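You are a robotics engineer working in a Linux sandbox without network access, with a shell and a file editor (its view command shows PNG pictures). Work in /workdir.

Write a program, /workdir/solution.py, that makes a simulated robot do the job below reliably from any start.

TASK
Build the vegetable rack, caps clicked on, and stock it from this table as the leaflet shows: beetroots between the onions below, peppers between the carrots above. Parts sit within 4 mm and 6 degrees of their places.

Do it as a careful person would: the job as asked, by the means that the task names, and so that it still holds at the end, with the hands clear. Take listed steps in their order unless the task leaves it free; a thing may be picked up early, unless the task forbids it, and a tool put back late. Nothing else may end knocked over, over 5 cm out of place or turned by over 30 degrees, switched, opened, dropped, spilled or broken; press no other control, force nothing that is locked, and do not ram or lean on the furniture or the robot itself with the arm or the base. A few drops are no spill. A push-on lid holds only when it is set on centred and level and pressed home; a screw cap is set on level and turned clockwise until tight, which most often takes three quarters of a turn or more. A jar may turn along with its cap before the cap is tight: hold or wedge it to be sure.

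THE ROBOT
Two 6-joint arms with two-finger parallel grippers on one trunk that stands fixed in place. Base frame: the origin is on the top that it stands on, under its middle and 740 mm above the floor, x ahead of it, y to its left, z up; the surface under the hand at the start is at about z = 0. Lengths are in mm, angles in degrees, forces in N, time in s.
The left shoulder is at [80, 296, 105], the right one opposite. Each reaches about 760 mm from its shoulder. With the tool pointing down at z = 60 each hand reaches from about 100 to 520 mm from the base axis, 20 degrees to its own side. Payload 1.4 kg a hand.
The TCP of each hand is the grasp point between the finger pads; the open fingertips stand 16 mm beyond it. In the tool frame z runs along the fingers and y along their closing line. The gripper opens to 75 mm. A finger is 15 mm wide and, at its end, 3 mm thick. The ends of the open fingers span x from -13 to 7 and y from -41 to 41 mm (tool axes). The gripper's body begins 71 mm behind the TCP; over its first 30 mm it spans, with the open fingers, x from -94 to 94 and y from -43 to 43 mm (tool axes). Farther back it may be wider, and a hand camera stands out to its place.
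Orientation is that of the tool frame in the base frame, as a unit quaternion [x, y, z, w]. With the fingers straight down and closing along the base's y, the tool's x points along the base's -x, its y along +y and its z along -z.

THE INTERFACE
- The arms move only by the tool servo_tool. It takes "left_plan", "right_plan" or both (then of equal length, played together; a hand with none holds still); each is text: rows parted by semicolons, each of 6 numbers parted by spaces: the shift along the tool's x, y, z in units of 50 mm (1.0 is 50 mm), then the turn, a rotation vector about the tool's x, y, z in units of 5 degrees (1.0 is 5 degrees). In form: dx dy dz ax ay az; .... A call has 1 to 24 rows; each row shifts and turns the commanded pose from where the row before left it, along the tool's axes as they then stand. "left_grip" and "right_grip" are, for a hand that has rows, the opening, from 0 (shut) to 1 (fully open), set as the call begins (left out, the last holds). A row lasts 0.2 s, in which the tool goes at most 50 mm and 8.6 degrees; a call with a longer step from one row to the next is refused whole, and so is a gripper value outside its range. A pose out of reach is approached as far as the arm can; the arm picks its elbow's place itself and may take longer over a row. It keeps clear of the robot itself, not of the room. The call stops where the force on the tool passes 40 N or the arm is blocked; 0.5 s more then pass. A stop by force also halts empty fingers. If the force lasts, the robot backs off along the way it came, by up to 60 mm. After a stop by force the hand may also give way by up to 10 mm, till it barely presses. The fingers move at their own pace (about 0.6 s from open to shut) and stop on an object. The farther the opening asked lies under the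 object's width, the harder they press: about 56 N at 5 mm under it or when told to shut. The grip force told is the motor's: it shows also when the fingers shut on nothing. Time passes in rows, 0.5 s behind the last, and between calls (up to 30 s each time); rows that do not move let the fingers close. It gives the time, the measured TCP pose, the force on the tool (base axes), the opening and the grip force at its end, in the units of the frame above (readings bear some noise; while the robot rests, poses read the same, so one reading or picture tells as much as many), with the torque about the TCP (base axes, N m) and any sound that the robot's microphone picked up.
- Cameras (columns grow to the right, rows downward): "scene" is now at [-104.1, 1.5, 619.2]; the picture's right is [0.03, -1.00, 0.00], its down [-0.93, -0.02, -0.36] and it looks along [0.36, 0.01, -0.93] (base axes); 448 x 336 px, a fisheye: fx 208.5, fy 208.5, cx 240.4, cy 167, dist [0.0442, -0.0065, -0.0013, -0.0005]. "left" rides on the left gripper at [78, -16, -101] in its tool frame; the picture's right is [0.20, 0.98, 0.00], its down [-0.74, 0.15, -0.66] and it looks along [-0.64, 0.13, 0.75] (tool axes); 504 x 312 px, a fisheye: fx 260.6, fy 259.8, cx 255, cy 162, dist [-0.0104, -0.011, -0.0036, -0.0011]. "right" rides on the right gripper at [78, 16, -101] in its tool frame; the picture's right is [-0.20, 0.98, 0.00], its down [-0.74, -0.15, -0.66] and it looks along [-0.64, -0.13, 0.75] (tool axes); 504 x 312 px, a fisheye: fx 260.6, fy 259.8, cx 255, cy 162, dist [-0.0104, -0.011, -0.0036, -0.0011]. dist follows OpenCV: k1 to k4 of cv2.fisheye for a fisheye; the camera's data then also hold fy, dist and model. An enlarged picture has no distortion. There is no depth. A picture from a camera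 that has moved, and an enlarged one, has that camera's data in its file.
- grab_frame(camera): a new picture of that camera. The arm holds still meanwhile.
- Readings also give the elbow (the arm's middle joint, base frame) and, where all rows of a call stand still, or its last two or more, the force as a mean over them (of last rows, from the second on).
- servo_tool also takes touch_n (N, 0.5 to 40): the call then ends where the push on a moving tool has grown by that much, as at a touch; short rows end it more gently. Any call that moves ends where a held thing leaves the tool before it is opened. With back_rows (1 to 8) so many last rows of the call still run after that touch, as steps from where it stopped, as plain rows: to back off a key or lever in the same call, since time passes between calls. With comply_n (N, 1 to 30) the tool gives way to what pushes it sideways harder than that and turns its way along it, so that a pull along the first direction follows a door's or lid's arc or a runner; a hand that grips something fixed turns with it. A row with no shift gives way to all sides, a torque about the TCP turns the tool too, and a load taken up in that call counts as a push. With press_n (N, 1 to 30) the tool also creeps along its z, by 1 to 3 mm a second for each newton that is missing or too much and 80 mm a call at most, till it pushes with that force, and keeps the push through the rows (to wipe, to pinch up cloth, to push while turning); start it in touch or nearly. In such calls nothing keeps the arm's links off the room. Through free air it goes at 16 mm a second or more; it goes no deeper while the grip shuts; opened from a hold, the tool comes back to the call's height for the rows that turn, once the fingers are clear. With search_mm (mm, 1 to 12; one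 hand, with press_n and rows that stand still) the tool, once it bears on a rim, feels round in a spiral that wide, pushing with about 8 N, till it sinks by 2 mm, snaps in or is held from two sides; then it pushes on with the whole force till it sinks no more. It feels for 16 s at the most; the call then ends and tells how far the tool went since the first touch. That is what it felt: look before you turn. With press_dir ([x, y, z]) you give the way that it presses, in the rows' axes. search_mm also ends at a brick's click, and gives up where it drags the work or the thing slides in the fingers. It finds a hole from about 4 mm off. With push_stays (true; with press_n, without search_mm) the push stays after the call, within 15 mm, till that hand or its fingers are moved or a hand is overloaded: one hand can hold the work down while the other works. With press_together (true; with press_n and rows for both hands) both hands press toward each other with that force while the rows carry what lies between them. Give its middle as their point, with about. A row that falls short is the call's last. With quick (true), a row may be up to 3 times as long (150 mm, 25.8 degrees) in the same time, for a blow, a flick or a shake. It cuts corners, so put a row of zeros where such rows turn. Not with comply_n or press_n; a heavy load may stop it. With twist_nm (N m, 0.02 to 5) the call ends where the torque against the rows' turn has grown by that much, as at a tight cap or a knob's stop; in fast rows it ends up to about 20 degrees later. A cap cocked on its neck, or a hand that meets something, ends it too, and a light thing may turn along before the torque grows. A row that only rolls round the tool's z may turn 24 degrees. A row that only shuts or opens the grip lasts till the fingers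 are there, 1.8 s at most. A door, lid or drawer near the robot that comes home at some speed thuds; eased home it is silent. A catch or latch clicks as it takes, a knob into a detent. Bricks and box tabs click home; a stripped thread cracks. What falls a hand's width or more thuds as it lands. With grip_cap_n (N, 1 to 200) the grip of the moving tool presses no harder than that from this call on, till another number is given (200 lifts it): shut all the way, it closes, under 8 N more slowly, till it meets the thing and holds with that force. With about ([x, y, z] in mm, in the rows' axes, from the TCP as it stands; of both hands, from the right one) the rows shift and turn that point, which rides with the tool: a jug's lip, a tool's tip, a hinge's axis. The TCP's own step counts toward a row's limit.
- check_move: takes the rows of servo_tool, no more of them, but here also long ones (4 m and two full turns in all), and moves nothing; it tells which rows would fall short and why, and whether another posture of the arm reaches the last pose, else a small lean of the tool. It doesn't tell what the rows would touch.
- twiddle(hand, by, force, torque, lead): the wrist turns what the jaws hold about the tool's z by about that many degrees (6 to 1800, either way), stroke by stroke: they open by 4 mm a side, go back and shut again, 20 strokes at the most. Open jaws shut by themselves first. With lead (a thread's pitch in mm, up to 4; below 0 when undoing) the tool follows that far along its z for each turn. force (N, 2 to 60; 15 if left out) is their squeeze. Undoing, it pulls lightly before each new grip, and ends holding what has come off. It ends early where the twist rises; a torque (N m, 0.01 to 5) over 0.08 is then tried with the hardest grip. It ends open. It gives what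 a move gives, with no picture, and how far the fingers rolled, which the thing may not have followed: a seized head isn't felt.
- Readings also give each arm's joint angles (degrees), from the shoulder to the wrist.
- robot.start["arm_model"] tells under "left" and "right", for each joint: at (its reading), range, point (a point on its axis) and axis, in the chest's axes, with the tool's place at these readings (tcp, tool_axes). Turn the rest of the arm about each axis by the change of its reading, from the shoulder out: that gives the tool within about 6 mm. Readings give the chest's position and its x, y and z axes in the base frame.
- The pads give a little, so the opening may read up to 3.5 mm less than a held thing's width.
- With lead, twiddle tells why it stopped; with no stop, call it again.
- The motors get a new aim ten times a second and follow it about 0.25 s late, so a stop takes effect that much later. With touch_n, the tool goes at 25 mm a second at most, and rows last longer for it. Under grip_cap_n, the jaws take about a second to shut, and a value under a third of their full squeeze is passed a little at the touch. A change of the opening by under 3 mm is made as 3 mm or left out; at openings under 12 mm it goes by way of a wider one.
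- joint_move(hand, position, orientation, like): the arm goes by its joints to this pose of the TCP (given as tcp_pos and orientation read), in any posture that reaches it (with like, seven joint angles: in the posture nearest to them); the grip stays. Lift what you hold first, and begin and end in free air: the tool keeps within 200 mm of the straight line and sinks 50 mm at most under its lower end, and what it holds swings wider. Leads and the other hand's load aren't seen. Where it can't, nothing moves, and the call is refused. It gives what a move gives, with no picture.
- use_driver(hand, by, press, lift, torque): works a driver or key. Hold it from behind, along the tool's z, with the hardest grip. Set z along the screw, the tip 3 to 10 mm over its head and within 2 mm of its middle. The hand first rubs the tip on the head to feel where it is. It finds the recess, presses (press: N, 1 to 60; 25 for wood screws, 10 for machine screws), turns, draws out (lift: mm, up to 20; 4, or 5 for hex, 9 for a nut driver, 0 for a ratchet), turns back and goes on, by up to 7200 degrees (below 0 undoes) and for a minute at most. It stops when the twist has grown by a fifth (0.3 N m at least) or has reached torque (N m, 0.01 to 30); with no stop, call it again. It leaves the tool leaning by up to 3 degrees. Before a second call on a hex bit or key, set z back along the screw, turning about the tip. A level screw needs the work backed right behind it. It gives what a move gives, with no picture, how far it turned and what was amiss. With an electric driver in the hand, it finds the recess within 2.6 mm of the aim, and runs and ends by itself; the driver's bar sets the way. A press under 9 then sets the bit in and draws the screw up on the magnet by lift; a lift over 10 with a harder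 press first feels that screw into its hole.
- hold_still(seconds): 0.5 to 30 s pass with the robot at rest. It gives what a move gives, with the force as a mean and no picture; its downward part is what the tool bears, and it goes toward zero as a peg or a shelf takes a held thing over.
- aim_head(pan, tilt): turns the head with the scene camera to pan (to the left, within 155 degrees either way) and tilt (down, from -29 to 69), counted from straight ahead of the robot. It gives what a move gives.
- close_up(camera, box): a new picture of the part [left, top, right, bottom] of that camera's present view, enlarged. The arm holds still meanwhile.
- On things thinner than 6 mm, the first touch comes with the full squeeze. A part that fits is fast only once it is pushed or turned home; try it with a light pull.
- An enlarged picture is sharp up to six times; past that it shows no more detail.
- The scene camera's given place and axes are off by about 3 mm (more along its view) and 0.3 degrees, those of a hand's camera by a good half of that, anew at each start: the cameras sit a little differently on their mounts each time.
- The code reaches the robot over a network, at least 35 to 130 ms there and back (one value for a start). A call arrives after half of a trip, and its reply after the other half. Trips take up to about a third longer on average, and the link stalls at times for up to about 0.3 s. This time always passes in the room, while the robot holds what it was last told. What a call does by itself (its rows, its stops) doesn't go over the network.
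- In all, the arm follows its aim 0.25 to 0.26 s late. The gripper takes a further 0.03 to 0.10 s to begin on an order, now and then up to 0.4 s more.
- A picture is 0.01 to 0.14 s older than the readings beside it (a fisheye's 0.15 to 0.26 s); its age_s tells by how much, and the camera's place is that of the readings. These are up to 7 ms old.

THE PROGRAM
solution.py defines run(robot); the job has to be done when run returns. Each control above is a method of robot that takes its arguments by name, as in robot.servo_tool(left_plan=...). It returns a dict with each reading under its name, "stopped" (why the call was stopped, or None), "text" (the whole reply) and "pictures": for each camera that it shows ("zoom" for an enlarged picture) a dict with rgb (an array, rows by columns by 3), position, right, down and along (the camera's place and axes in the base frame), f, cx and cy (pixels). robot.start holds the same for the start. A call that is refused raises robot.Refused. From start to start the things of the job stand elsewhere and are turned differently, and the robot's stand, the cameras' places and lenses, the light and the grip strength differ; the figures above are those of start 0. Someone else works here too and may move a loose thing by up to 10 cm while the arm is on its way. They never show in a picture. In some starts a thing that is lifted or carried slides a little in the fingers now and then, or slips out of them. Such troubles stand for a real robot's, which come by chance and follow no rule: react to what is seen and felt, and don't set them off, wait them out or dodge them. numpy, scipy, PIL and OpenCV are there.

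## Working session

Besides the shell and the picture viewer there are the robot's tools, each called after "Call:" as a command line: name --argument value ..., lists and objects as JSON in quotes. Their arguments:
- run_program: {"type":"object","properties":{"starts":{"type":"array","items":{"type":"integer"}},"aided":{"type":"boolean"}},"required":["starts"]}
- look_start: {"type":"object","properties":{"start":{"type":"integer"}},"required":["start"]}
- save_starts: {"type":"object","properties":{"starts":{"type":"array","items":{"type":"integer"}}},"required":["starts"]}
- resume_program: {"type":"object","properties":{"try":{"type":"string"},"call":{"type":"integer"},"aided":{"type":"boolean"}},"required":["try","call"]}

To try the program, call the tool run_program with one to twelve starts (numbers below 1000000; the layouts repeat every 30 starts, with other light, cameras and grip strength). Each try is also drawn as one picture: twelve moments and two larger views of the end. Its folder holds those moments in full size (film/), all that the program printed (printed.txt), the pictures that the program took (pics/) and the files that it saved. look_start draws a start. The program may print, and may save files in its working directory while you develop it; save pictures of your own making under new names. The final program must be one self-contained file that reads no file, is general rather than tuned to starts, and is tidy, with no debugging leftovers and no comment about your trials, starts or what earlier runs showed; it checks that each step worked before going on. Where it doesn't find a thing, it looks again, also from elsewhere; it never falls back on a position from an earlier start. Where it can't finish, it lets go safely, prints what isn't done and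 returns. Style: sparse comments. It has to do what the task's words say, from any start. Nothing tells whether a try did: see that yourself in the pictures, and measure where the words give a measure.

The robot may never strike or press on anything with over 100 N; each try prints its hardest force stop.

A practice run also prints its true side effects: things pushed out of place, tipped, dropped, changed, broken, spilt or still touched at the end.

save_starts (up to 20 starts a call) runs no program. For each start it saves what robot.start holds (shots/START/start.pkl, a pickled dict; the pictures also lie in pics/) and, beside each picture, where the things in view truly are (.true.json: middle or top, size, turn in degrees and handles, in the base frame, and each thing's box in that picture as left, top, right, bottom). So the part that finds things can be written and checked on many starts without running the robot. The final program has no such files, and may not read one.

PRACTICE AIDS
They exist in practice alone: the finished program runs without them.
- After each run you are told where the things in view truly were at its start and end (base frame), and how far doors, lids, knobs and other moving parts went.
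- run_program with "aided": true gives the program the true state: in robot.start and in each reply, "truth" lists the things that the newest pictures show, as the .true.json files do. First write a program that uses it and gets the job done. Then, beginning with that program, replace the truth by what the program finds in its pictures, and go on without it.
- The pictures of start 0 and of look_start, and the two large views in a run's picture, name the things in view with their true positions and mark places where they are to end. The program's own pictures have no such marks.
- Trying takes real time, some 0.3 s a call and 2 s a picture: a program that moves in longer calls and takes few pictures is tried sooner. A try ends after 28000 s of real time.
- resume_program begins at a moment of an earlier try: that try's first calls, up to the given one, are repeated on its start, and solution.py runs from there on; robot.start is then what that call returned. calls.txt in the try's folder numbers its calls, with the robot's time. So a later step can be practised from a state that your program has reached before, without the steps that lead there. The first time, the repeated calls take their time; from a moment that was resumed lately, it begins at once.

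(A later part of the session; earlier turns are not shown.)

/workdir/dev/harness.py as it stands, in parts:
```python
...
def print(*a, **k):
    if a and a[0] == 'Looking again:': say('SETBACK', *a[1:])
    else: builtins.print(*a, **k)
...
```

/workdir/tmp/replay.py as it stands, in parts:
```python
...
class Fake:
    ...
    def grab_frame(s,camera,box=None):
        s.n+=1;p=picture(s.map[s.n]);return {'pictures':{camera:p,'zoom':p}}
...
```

View /workdir/tmp/last_034.png

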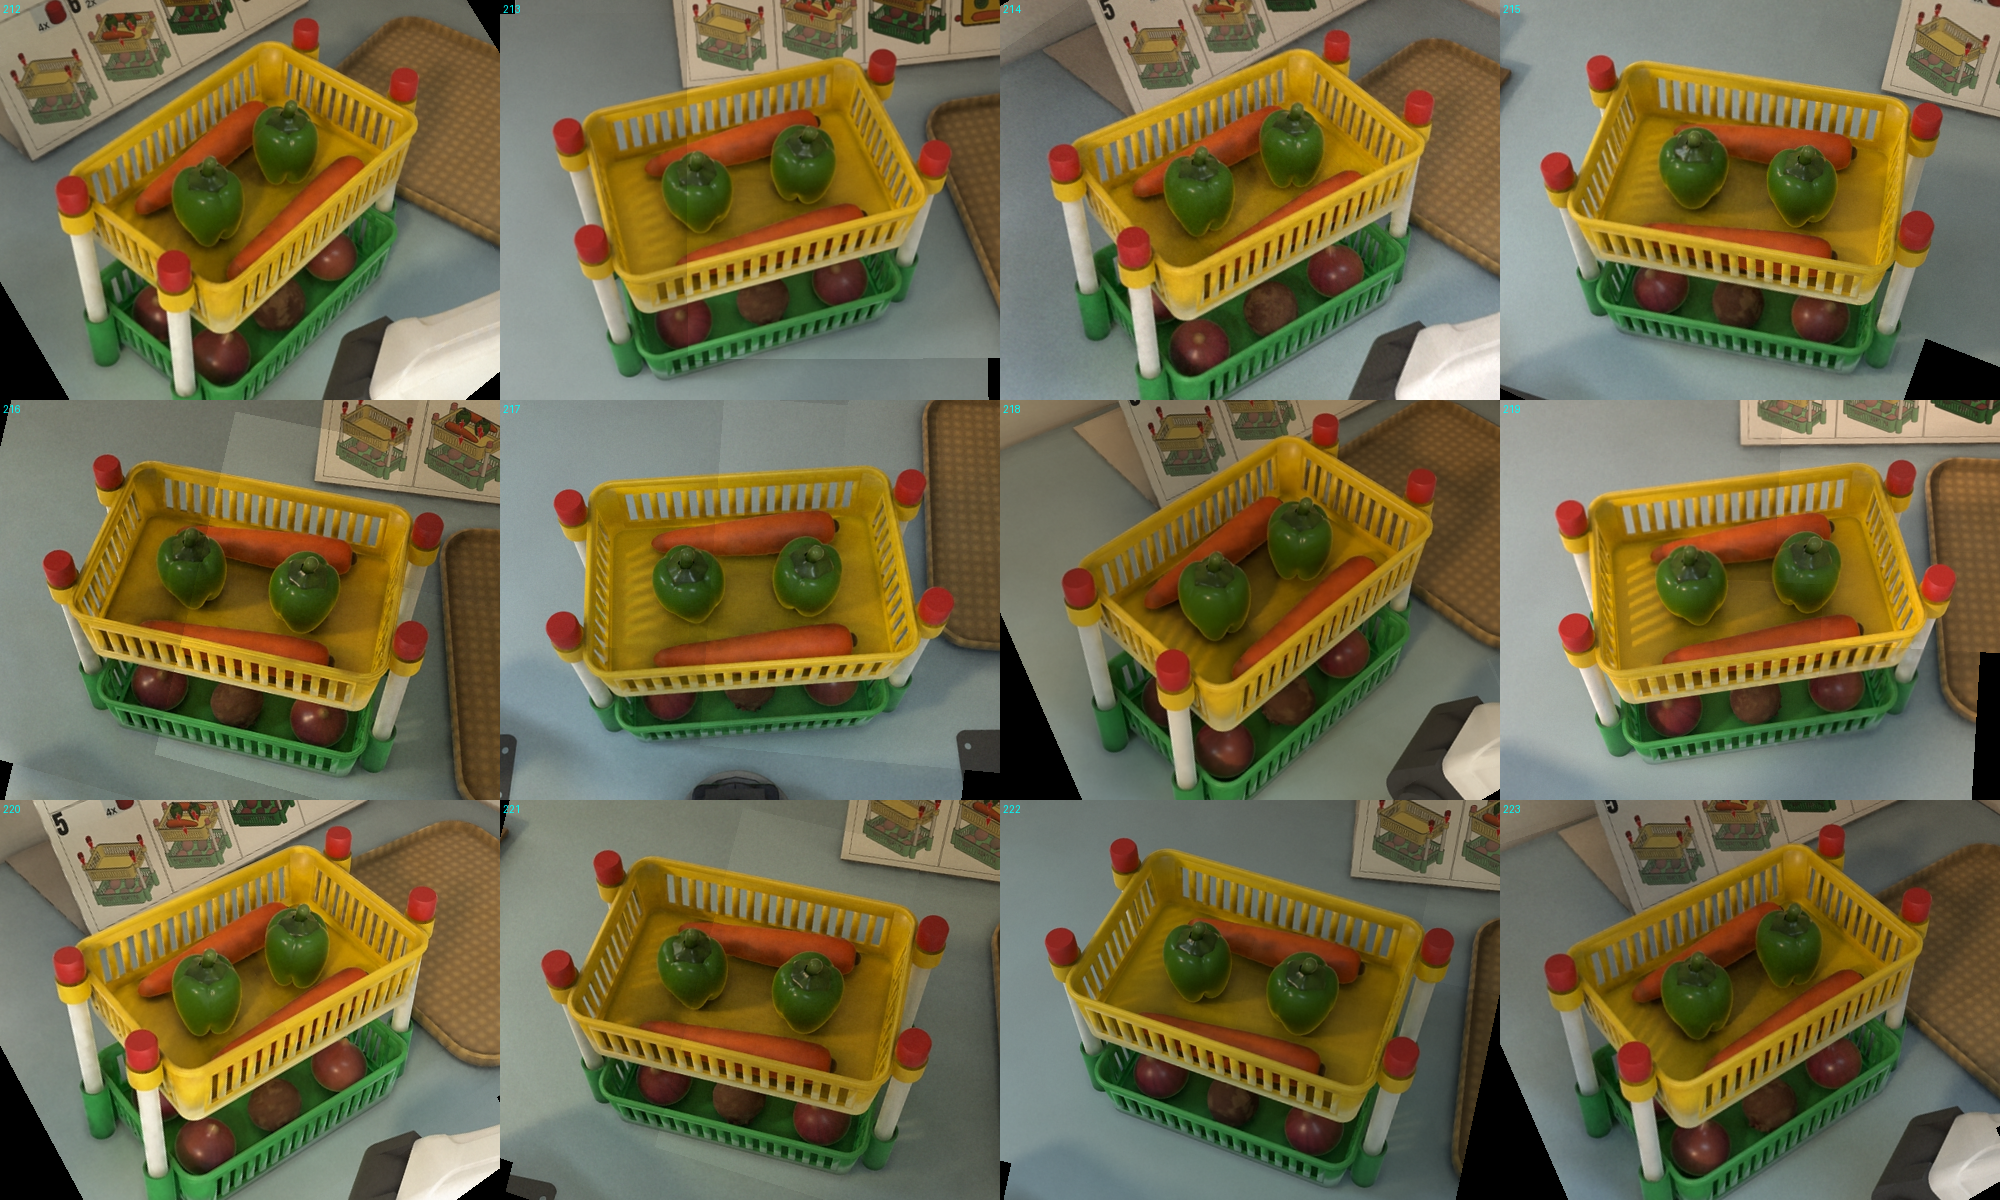

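```bash
cd /workdir && cat dev/probe.py; cat build.sh; sed -n 1250,1300p solution.py; sed -n 2060,2227p solution.py
```

```text
def run(robot):
    s=robot.start
    print(s['text'][:1200])
    robot.grab_frame(camera='scene');robot.grab_frame(camera='right');robot.grab_frame(camera='left')
#!/bin/sh
# build.sh            -> final program
# build.sh dev/tN.py  -> with the development harness
cd /workdir
if [ -n "$1" ]; then cat src/p*.py dev/harness.py "$@" > solution.py; else cat src/p*.py > solution.py; fi
python3 -c "import ast;ast.parse(open('solution.py').read())" && wc -l solution.py
# ------------------------------------------------------------------- table

HEAD_AIMS = [{"pan": pan, "tilt": down} for pan, down in ((-6, 56), (12, 60), (-24, 52))]
TABLE_AREA = ((0, 700), (-900, 660))
SEAT, CAP_GAP = 12.0, 1.5
FLAT = np.diag([4, 4, 0.15, 0.03, 0.03, 2.0]) ** 2
BALLS = ("onion", "beetroot")
PLUMP = (*BALLS, "pepper")
VEGETABLES = (*PLUMP, "carrot")

# The leaflet, step by step: what goes where in which basket.
LEAFLET = [
    ("onion", "green", [shift(x, y, FLOOR + 25) for x, y in grid((-73, 73), (-34, 34))]),
    ("beetroot", "green", [shift(0, y, FLOOR + 23) for y in (-34, 34)]),
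    ("post", "green", [shift(x, y, SEAT) for x, y in LUGS]),
    ("yellow", "green", [shift(z=SEAT + SHOULDER - RING_FOOT)]),
    ("cap", "yellow", [shift(x, y, RIM + CAP_GAP) for x, y in LUGS]),
    ("carrot", "yellow", [shift(0, y, FLOOR + 14) @ turn("y", 90) for y in (-50, 50)]),
    ("pepper", "yellow", [shift(x, 0, FLOOR + 38) for x in (-44, 44)]),
]
NAMES = {kind: kind + " basket" * (kind in BASKETS) for kind in SHAPES}
COUNTS = {kind: len(poses) for kind, _, poses in LEAFLET}
LIMITS = (0.55, 0.58, 0.64, 0.7, 0.78, 0.85, 1.0, np.inf)  # The misfit that is let pass after so many corrections.
SEATED = {"post": (0.7, 0.7, 3, 0.5, 0.5, 0.01), "yellow": (2, 2, 2, 0.7, 0.7, 1), "cap": (1.5, 1.5, 3, 2, 2, 0.01)}


def freedom(thing):
    """The covariance of how a resting thing may lie off its known pose."""
    if thing.base is not None and thing.kind in SEATED:
        return np.diag(SEATED[thing.kind]) ** 2
    if thing.kind in (*BASKETS, "holder"):
        return FLAT
    if thing.kind == "post" and tilt(thing.pose) < 45:
        return np.diag([3, 3, 2.5, 0.3, 0.3, 0.01]) ** 2
    return np.diag([5, 5, 0.4, 0.3, 0.3, 4 if abs(thing.pose[2, 2]) < 0.7 else 0.01]) ** 2


def misfit(thing, slot):
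    """How far a thing is from a slot, as a share of what is allowed."""
    local = inv(slot.pose) @ thing.pose
    lean = abs(np.degrees(np.arcsin(local[1, 2]))) if thing.kind == "carrot" else tilt(local)
    off = norm(local[:3, 3] * (1, 1, 0.5 if thing.kind in SEATED else 1))
    off += 0.4 * (thing.kind == "onion")  # An onion leans, so its outline tells its middle less well.
    return max(off / 4, 0 if thing.kind in BALLS else lean / 6)


def gap_between(thing, other):
    load = LOADS[thing.kind]
    return Space(other.solids()).gaps(apply(thing.pose, load[:, :3])[None], load[:, 3]).min()


        thing.pose = arm.pose @ arm.grip
        away = stepped(arm.pose, step_between(place.tool, place.hover))
        arm.held, arm.refuge = None, arm.angles_for(away)
        arm.fingers(arm.opening + handling.loose - handling.width + 1.5)
        arm.slide(away, 12)
        arm.refuge = None

    def destination(self, back=False):
        """Where the held thing can go with the grip that it has: to its slot, another one, or back."""
        arm, thing, pick = self.plan.arm, self.plan.thing, self.plan.pick
        space, grips = self.table.space(arm), (inv(pick.pose) @ pick.tool)[None]
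        slots = self.table.open_slots(thing.kind) if self.plan.slot.base else [self.plan.slot]
        slots = [] if back else sorted(slots, key=lambda slot: slot is not self.plan.slot)
        for slot in slots + [Thing(thing.kind, pick.pose)] + self.table.free_spots(thing):
            goals, extras = self.goals(thing, slot, space)
            place = places(arm, space, thing.kind, goals, grips, extras)[0]
            if np.isfinite(place.cost):
                return slot, place
        raise Setback(f"no place for the {NAMES[thing.kind]}")

    def deliver(self, slot, place):
        arm, thing, basket = self.plan.arm, self.plan.thing, slot.base
        local = inv(slot.pose) @ place.pose
        self.travel(arm, arm.angles_for(shift(z=HANDLING[thing.kind].drop) @ place.tool))
        if basket:
            self.sight(arm, basket)
        arm.refuge = arm.angles
        slot.tries += 1
        if thing.kind in FITS and basket:
            self.seat(arm, basket, slot.local @ local)
        else:
            landmark = basket or (self.table.yellow if thing is self.table.green else self.table.green)
            self.set_down(arm, landmark, shift(*slot.allowance) @ slot.pose @ local)
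        self.let_go(arm, place)
        thing.rest_on(slot if basket else None)
        self.unchecked = thing.kind
        for other in self.table.things:
            if other.base and other.kind != thing.kind:
                other.base.mends = max(other.base.mends, 4)
        if thing.kind in FITS and basket:
            thing.local = np.eye(4)
            self.inspect(arm, thing)
        else:
            self.table.lay(thing)
            self.recheck(arm, thing)

    def inspect(self, arm, part):
        cover = np.diag([1.5, 1.5, 1.5, 1, 1, 1]) ** 2
        seen = self.table.track(self.table.look(part.points), part, cover)
        if seen is False and not self.table.track(arm.look(), part, cover) or misfit(part, part.base) > 1.2:
            self.table.forget(part)
            raise Setback(f"the {NAMES[part.kind]} doesn't sit right")
        if part.kind != "yellow":
            part.local = np.eye(4)

    def mend(self, thing):
        """Brings a vegetable closer to its place, by a push or by setting it down anew."""
        slot = thing.base
        slot.mends += 1
        way = self.transfers(thing, [slot])[0]
        direct = way.cost < 2 * EASY and distance(way.place.pose, slot.pose) < 1
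        if thing.kind == "carrot" and not direct and abs(thing.local[1, 3]) > max(2.5, abs(thing.local[2, 3])):
            push = self.push_for(thing, thing.pose, slot)
            if np.isfinite(push.cost):
                return self.nudge(push)
        aside, off = unit(thing.local[:3, 3] * (thing.kind in PLUMP, 1, 0)), misfit(thing, slot)
        # A finger that has no room beside the thing shoves it a little as it goes in.
        for shove in np.arange(3, min(4 * off + 4, 14), 2):
            if way.cost > 2 * EASY and off > 0.8:
                way = self.transfers(thing, [slot], Thing(thing.kind, shift(*-shove * aside) @ thing.local, slot))[0]
        if way.cost < 2 * EASY:
            if thing.kind in PLUMP and distance(thing.pose, slot.pose) < 8:
                slot.allowance = slot.allowance + 0.35 * (slot.place - thing.place) * (1, 1, 0)
            self.take(way)

    def push_for(self, carrot, pose, slot):
        """The best way to push a carrot sideways from a pose to its slot."""
        flip = turn("x", 180 * (pose[:3, 2] @ slot.pose[:3, 2] < 0))
        _, aside, along = -apply(inv(slot.pose), [pose[:3, 3]])[0]
        way = slot.pose[:3, :3] @ (0, np.sign(aside), np.clip(along / max(abs(aside), 1), -0.7, 0.7))
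        starts, ends = shift(*-6 * way) @ pose @ PUSHES, shift(*way) @ slot.pose @ flip @ PUSHES
        options = [Transfer(carrot, slot)]
        for arm in self.ready_arms:
            space, costs = self.table.space(arm, carrot), np.where(ends[:, :3, 0] @ way > 0.3, PUSH_COSTS, np.inf)
            for tools, weight in ((starts, 1), (ends, 1), (shift(z=25) @ starts, 0.3), (shift(z=50) @ starts, 0.3)):
                costs = strain(arm, space, tools, PUSH_OPENING, costs, weight)
            k = costs.argmin()
            visit = Visit(slot.pose @ flip, ends[k], shift(*-8 * way + (0, 0, 4)) @ ends[k], costs[k])
            options.append(Transfer(carrot, slot, arm, Visit(pose, starts[k], shift(z=50) @ starts[k], 0), visit))
        return cheapest(options)

    def nudge(self, push):
        arm, start, end = push.arm, push.pick, push.place
        self.travel(arm, arm.angles_for(start.hover), PUSH_OPENING)
        self.sight(arm, push.slot.base)
        arm.refuge = arm.angles
        arm.slide(start.tool, 8)
        arm.settle(start.tool)
        arm.slide(end.tool, 2)
        arm.insist(end.tool, unit(end.tool[:3, 3] - start.tool[:3, 3]))
        arm.slide(end.hover, 4)
        arm.swing(arm.refuge, 12)
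        arm.refuge, push.thing.pose, self.unchecked = None, end.pose, "carrot"

    # The whole job

    def advance(self):
        """Takes the next step; tells whether the job is done."""
        table = self.table
        kind = next((slot.kind for slot in table.open_slots()), None)
        for arm in self.arms:
            self.calibrate(arm)
        if any(arm.held for arm in self.arms):
            self.deliver(*self.destination(back=bool(self.plan.slot.base and self.siting())))
        elif self.unchecked and (self.unchecked != kind or table.astray(2.5)):
            self.recover()
        elif not self.hunted and any(map(table.missing, RESTS)):
            self.hunt()
        elif not self.unchecked and table.astray():
            self.mend(min(table.astray(), key=lambda thing: thing.base.mends))
        elif kind:
            way = self.clearing() if kind == "post" and not self.cleared else self.siting()
            self.take(way or self.choose(table.open_slots(kind)))
        else:
            return True
        return False

    def work(self, unsure=True):
        """Tells whether the job got done."""
        setbacks = 0
        for _ in range(STEPS):
            try:
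                if unsure:
                    self.recover()
                unsure = False
                if self.advance():
                    return True
            except (Setback, self.robot.Refused) as setback:
                print("Looking again:", setback)
                unsure, setbacks = True, setbacks + 1
                if setbacks == SETBACKS:
                    break
        return False

    def give_up(self):
        """Sets down what a hand still holds and clears the hands."""
        for _ in range(3):
            with contextlib.suppress(Setback, self.robot.Refused):
                self.recover()
                if not any(arm.held for arm in self.arms):
                    break
                self.deliver(*self.destination(back=True))

    def faults(self):
        """What is left to do, in words."""
        return ([f"one {NAMES[slot.kind]} is missing from the rack" for slot in self.table.open_slots()]
                + [f"one {thing.kind} lies off its place" for thing in self.table.parts
                   if thing.kind in VEGETABLES and thing.base and misfit(thing, thing.base) > 1])


def run(robot):
    job = Job(robot)
    job.unfold()
    if not job.work():
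        job.give_up()
        print("Gave up before the last check.")
    for fault in job.faults():
        print("Not done:", fault)
```

```bash
cd /workdir && cat > dev/probe2.py <<'E'
def run(robot):
    r=robot.grab_frame(camera='scene')
    for t in r.get('truth',[]) if not isinstance(r.get('truth'),dict) else [r['truth']]:
        print(t)
E
cp dev/probe2.py solution.py
```

```text
(no output)
```

Call:
resume_program --try "034_start212" --call 1052 --aided true

```text
start 212: the program ran to its end; ended at 1548 s after 1 calls; force stops 0; side effects: none; picture: runs/035_start212/film.png
truly, at the start (base frame, mm): green basket middle [251.0, -343.0, 31.0], turned -87.0 degrees; yellow basket middle [319.0, -85.0, 31.0], turned 177.0 degrees; rack post middle [244.0, 76.0, 101.0], turned -94.0 degrees; rack post middle [304.0, 72.0, 101.0], turned -94.0 degrees; rack post middle [364.0, 68.0, 101.0], turned -94.0 degrees; rack post middle [424.0, 64.0, 101.0], turned -94.0 degrees; red onion middle [142.0, -610.0, 29.0], turned -81.0 degrees; red onion middle [255.0, -666.0, 29.0], turned 79.0 degrees; red onion middle [262.0, -750.0, 29.0], turned 119.0 degrees; red onion middle [345.0, -660.0, 29.0], turned -161.0 degrees; beetroot middle [153.0, -687.0, 27.0], turned -42.0 degrees; beetroot middle [340.0, -575.0, 27.0], turned 158.0 degrees; green pepper middle [164.0, -772.0, 42.0], turned -2.0 degrees; green pepper middle [241.0, -590.0, 42.0], turned 38.0 degrees; carrot middle [410.0, -352.0, 14.0], turned -98.0 degrees; carrot middle [487.0, -347.0, 14.0], turned 83.0 degrees
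truly, at the end (base frame, mm): green basket middle [251.0, -343.0, 31.0], turned -87.0 degrees; yellow basket middle [251.0, -343.0, 157.0], turned 93.0 degrees; rack post middle [209.0, -472.0, 107.0], turned 116.0 degrees; rack post middle [194.0, -220.0, 107.0], turned -117.0 degrees; rack post middle [309.0, -466.0, 107.0], turned -169.0 degrees; rack post middle [294.0, -214.0, 107.0], turned -117.0 degrees; red onion middle [223.0, -418.0, 29.0], turned -57.0 degrees; red onion middle [280.0, -266.0, 29.0], turned 135.0 degrees; red onion middle [213.0, -272.0, 29.0], turned -108.0 degrees; beetroot middle [217.0, -344.0, 27.0], turned -6.0 degrees; green pepper middle [254.0, -386.0, 168.0], turned 54.0 degrees; green pepper middle [250.0, -299.0, 168.0], turned 81.0 degrees; carrot middle [204.0, -348.0, 144.0], turned 92.0 degrees; carrot middle [303.0, -342.0, 144.0], turned 93.0 degrees; post cap middle [309.0, -466.0, 200.0], turned -160.0 degrees; post cap middle [294.0, -214.0, 200.0], turned -56.0 degrees
{'name': 'green basket', 'centre': [251.0, -343.0, 31.0], 'size': [276.0, 161.0, 62.0], 'yaw': -87.0, 'tilt': 0, 'foot_top_z': [0.0, 62.0]}
{'name': 'yellow basket', 'centre': [251.0, -343.0, 157.0], 'size': [277.0, 161.0, 62.0], 'yaw': 93.0, 'tilt': 0, 'foot_top_z': [126.0, 189.0]}
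{'name': 'rack post', 'centre': [209.0, -472.0, 107.0], 'size': [15.0, 15.0, 190.0], 'yaw': 116.0, 'tilt': 0, 'foot_top_z': [12.0, 202.0]}
{'name': 'rack post', 'centre': [194.0, -220.0, 107.0], 'size': [15.0, 15.0, 190.0], 'yaw': -117.0, 'tilt': 0, 'foot_top_z': [12.0, 202.0]}
{'name': 'rack post', 'centre': [309.0, -466.0, 107.0], 'size': [15.0, 15.0, 190.0], 'yaw': -169.0, 'tilt': 0, 'foot_top_z': [12.0, 202.0]}
{'name': 'rack post', 'centre': [294.0, -214.0, 107.0], 'size': [15.0, 15.0, 190.0], 'yaw': -117.0, 'tilt': 0, 'foot_top_z': [12.0, 202.0]}
{'name': 'red onion', 'centre': [223.0, -418.0, 29.0], 'size': [51.0, 50.0, 52.0], 'yaw': -57.0, 'tilt': 16, 'foot_top_z': [-4.0, 62.0]}
{'name': 'red onion', 'centre': [280.0, -266.0, 29.0], 'size': [51.0, 50.0, 52.0], 'yaw': 135.0, 'tilt': 16, 'foot_top_z': [-4.0, 62.0]}
{'name': 'red onion', 'centre': [213.0, -272.0, 29.0], 'size': [51.0, 50.0, 52.0], 'yaw': -108.0, 'tilt': 16, 'foot_top_z': [-4.0, 62.0]}
{'name': 'red onion', 'centre': [288.0, -414.0, 29.0], 'size': [51.0, 50.0, 52.0], 'yaw': -85.0, 'tilt': 16, 'foot_top_z': [-4.0, 62.0]}
{'name': 'beetroot', 'centre': [217.0, -344.0, 27.0], 'size': [45.0, 48.0, 45.0], 'yaw': -6.0, 'tilt': 0, 'foot_top_z': [4.0, 49.0]}
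{'name': 'beetroot', 'centre': [286.0, -341.0, 27.0], 'size': [45.0, 48.0, 45.0], 'yaw': -146.0, 'tilt': 0, 'foot_top_z': [4.0, 49.0]}
{'name': 'green pepper', 'centre': [254.0, -386.0, 168.0], 'size': [51.0, 52.0, 77.0], 'yaw': 54.0, 'tilt': 3, 'foot_top_z': [128.0, 208.0]}
{'name': 'green pepper', 'centre': [250.0, -299.0, 168.0], 'size': [51.0, 52.0, 77.0], 'yaw': 81.0, 'tilt': 3, 'foot_top_z': [128.0, 208.0]}
{'name': 'carrot', 'centre': [204.0, -348.0, 144.0], 'size': [150.0, 31.0, 31.0], 'yaw': 92.0, 'tilt': 9, 'foot_top_z': [125.0, 163.0]}
{'name': 'carrot', 'centre': [303.0, -342.0, 144.0], 'size': [150.0, 31.0, 31.0], 'yaw': 93.0, 'tilt': 9, 'foot_top_z': [125.0, 163.0]}
```

```bash
cd /workdir && ./build.sh && md5sum solution.py
```

```text
2227 solution.py
6bcfea44f182bd049bfb063d5540c0f6  solution.py
```

```bash
cd /workdir && cat > tmp/posts034.txt <<'E'
212 209 -472 194 -220 309 -466 294 -214
213 343 -162 245 -180 298 86 199 68
214 205 -450 340 -214 241 -200 304 -465
215 192 225 220 -27 292 236 319 -16
216 301 -75 318 178 201 -68 219 185
217 224 -133 124 -140 108 113 208 119
218 238 -401 337 -387 301 -136 202 -151
219 299 -140 199 -152 169 99 268 111
220 211 -458 311 -468 237 -207 336 -217
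221 188 189 288 184 176 -63 276 -68
222 280 -89 336 157 238 180 182 -67
223 323 -145 226 -400 326 -398 223 -147
E
cat > tmp/meas2.py <<'E'
import sys,numpy as np,collections
V=collections.defaultdict(list)
for run in sys.argv[1:]:
  try: P={int(l.split()[0]):np.array(l.split()[1:],float).reshape(-1,2) for l in open('tmp/posts%s.txt'%run)}
  except OSError: P={}
  for l in open('tmp/r%s.txt'%run):
    head,*items=l.strip().split('|');s,gx,gy,ga,yx,yy,ya=map(float,head.split());out=[];worst=0
    c=np.array([gx+yx,gy+yy])/2;a=np.radians(ga)
    if int(s) in P:
        p=P[int(s)];m=p.mean(0);c=(4*m+2*c)/6;R=np.array([[np.cos(a),np.sin(a)],[-np.sin(a),np.cos(a)]]);q=(p-m)@R.T;n=np.sign(q)*(126.3,50)
        a+=np.sum(n[:,0]*q[:,1]-n[:,1]*q[:,0])/np.sum(n*n)
    R=np.array([[np.cos(a),np.sin(a)],[-np.sin(a),np.cos(a)]])
    for it in items:
        k,*v=it.split();v=np.array(v,float);q=R@(v[:2]-c);t=np.sign(q)*{'o':(73,34),'b':(0,34),'p':(44,0),'c':(0,50)}[k];e=R.T@(q-t)
        far=(R.T@t)[0]>0
        V[k,far if k!='p' else None].append(e);worst=max(worst,np.hypot(*e));out.append('%s(%+.1f %+.1f)'%(k,*e))
    print(int(s),'worst %.1f'%worst,' '.join(out))
for k,v in V.items():
    v=np.array(v);print(k,len(v),'mean',v.mean(0).round(2),'sd',v.std(0).round(2),'max %.1f'%np.hypot(*v.T).max())
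E
python3 tmp/meas2.py 032 034
```

```text
200 worst 2.4 o(-1.2 +0.2) o(-0.8 -0.0) b(-0.5 -0.9) p(+0.4 -1.3) p(+0.6 -1.7) c(-1.8 -1.7) c(+1.8 -0.3)
201 worst 3.0 o(-0.6 -0.9) o(-0.4 +0.9) o(-1.5 -1.8) b(+1.0 -0.2) b(-2.0 +0.2) p(+0.5 -0.0) p(+0.5 +0.0) c(+2.0 -2.3) c(+0.0 -0.7)
202 worst 3.1 o(+0.3 +0.7) o(-0.6 +1.4) b(-1.6 +0.0) p(-0.6 +0.7) p(+0.6 +0.3) c(-2.9 +1.0) c(+1.9 +0.0)
203 worst 2.9 o(-0.2 +0.6) o(+0.1 +2.1) p(-0.8 -0.6) p(+0.8 -1.4) c(-2.6 -1.4) c(+2.6 -0.6)
204 worst 1.8 o(-0.5 +0.3) o(-0.8 -1.2) b(-0.1 -1.0) p(-0.2 +1.8) p(+0.2 +0.2) c(-1.2 +0.6) c(+1.2 +0.4)
205 worst 1.7 o(-0.3 -0.1) o(-0.9 +0.8) o(+0.9 +1.2) b(+0.8 +1.0) p(+0.1 +0.7) p(-0.1 -0.7) c(+0.6 +1.1) c(+1.4 +0.9)
206 worst 2.5 o(+0.7 +0.6) o(-0.7 +2.4) o(-0.7 -1.4) b(-1.0 +0.4) b(-1.0 +0.6) p(+0.8 -2.0) p(+2.2 -0.0) c(+1.0 +0.1) c(+1.0 -0.1)
207 worst 2.1 o(-0.1 +0.5) o(-1.3 +0.7) b(+0.3 -0.9) p(+1.1 -0.3) p(-2.1 +0.3) c(+1.2 -0.3) c(+1.8 +0.3)
208 worst 2.5 o(-1.1 -1.8) o(-0.4 -0.0) b(-0.2 -0.4) p(+0.6 +2.5) p(+0.4 +0.5) c(+1.4 +1.9) c(+0.6 +1.1)
209 worst 2.4 o(+1.0 -0.5) o(-0.2 +0.2) b(-0.1 +0.4) p(+1.9 +0.9) p(+1.1 +0.1) c(+1.9 -1.5) c(+0.1 +1.5)
210 worst 2.8 o(+1.0 -0.2) o(-0.1 -0.1) o(+1.0 -0.8) b(-1.5 -0.2) p(+2.0 +2.0) p(-2.0 -2.0) c(+0.5 -0.7) c(+0.5 -1.3)
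211 worst 1.8 o(-1.0 +0.5) o(+0.3 -0.9) b(-0.8 -1.2) p(-0.4 -0.9) p(+0.4 -1.1) c(+1.0 -1.5) c(+1.0 -1.5)
212 worst 3.3 o(+1.3 -0.1) o(-0.9 +2.1) o(-0.1 +0.2) o(-1.6 -0.2) b(-0.4 +1.0) b(+0.7 -0.0) p(+0.0 +0.9) p(+1.3 +0.1) c(+2.6 -2.0) c(+1.8 -2.0)
213 worst 3.0 o(-1.6 -0.7) o(-1.9 -1.1) o(+0.6 -2.9) b(-0.7 -1.9) p(-1.2 -2.3) p(+0.9 -0.7) c(+0.0 -1.0) c(+0.7 +1.0)
214 worst 3.2 o(+1.7 +0.6) o(-1.1 +1.1) o(-0.4 -1.2) b(-0.7 +0.3) p(+2.9 -1.3) p(+1.4 -0.4) c(+2.2 -0.7) c(+1.2 -2.0)
215 worst 2.6 o(-1.0 -0.4) o(-0.1 -0.5) b(-2.0 +1.0) p(-0.6 +1.1) p(+0.9 -2.4) c(+1.5 -1.1) c(-1.1 +0.8)
216 worst 2.0 o(-1.7 -0.5) o(-0.8 -0.2) b(-0.7 +0.6) p(+0.3 +0.1) p(-1.6 -1.1) c(+0.5 -0.5) c(+0.2 -0.5)
217 worst 2.5 o(+1.3 -0.8) o(-2.4 +0.5) b(+0.9 -0.7) p(-0.2 -0.7) p(-0.8 -1.9) c(-0.1 -0.7) c(+2.1 -0.0)
218 worst 3.6 o(+0.6 +1.9) o(+1.1 +0.7) o(+0.4 -0.6) b(-2.0 -0.3) p(+3.6 +0.3) p(+1.1 -0.6) c(+0.8 -0.3) c(+1.8 -1.0)
219 worst 1.9 o(-0.7 +0.2) o(-1.1 +1.3) o(-1.6 -0.9) b(-0.9 +0.8) p(+1.6 +1.0) p(-1.0 -0.7) c(+1.0 -0.3) c(-0.3 -0.4)
220 worst 2.6 o(+1.5 -1.5) o(-1.2 -0.7) o(-0.1 -2.6) b(-0.8 -0.1) p(-1.1 -1.4) p(-0.2 +0.1) c(+1.1 -1.7) c(+1.6 -0.6)
221 worst 2.0 o(+0.5 -1.0) o(-1.5 -1.2) b(-0.0 -0.1) p(-1.1 +1.6) p(-0.9 -1.6) c(+0.1 -0.1) c(-0.1 +0.1)
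222 worst 2.4 o(+1.0 +0.1) o(-0.7 -0.5) b(-1.8 +1.3) p(-0.8 -1.1) p(+0.8 +0.7) c(-2.2 +0.7) c(+0.2 +0.9)
223 worst 2.2 o(+0.6 -0.2) o(+0.4 +0.9) o(-0.6 -0.2) b(-0.5 -0.2) b(+0.5 +0.9) p(+1.9 -0.7) p(+2.1 -0.7) c(+0.5 -0.3) c(+1.5 -1.0)
('o', np.False_) 48 mean [-0.34 -0.11] sd [0.95 0.88] max 2.5
('b', np.False_) 23 mean [-0.73 -0.03] sd [0.83 0.81] max 2.3
('p', None) 48 mean [ 0.36 -0.28] sd [1.22 1.13] max 3.6
('c', np.False_) 24 mean [ 0.5  -0.53] sd [1.43 1.09] max 3.3
('c', np.True_) 24 mean [ 0.84 -0.21] sd [1.   0.88] max 2.9
('o', np.True_) 12 mean [-0.16 -0.03] sd [0.92 1.64] max 3.0
('b', np.True_) 4 mean [0.31 0.27] sd [0.78 0.42] max 1.1
```

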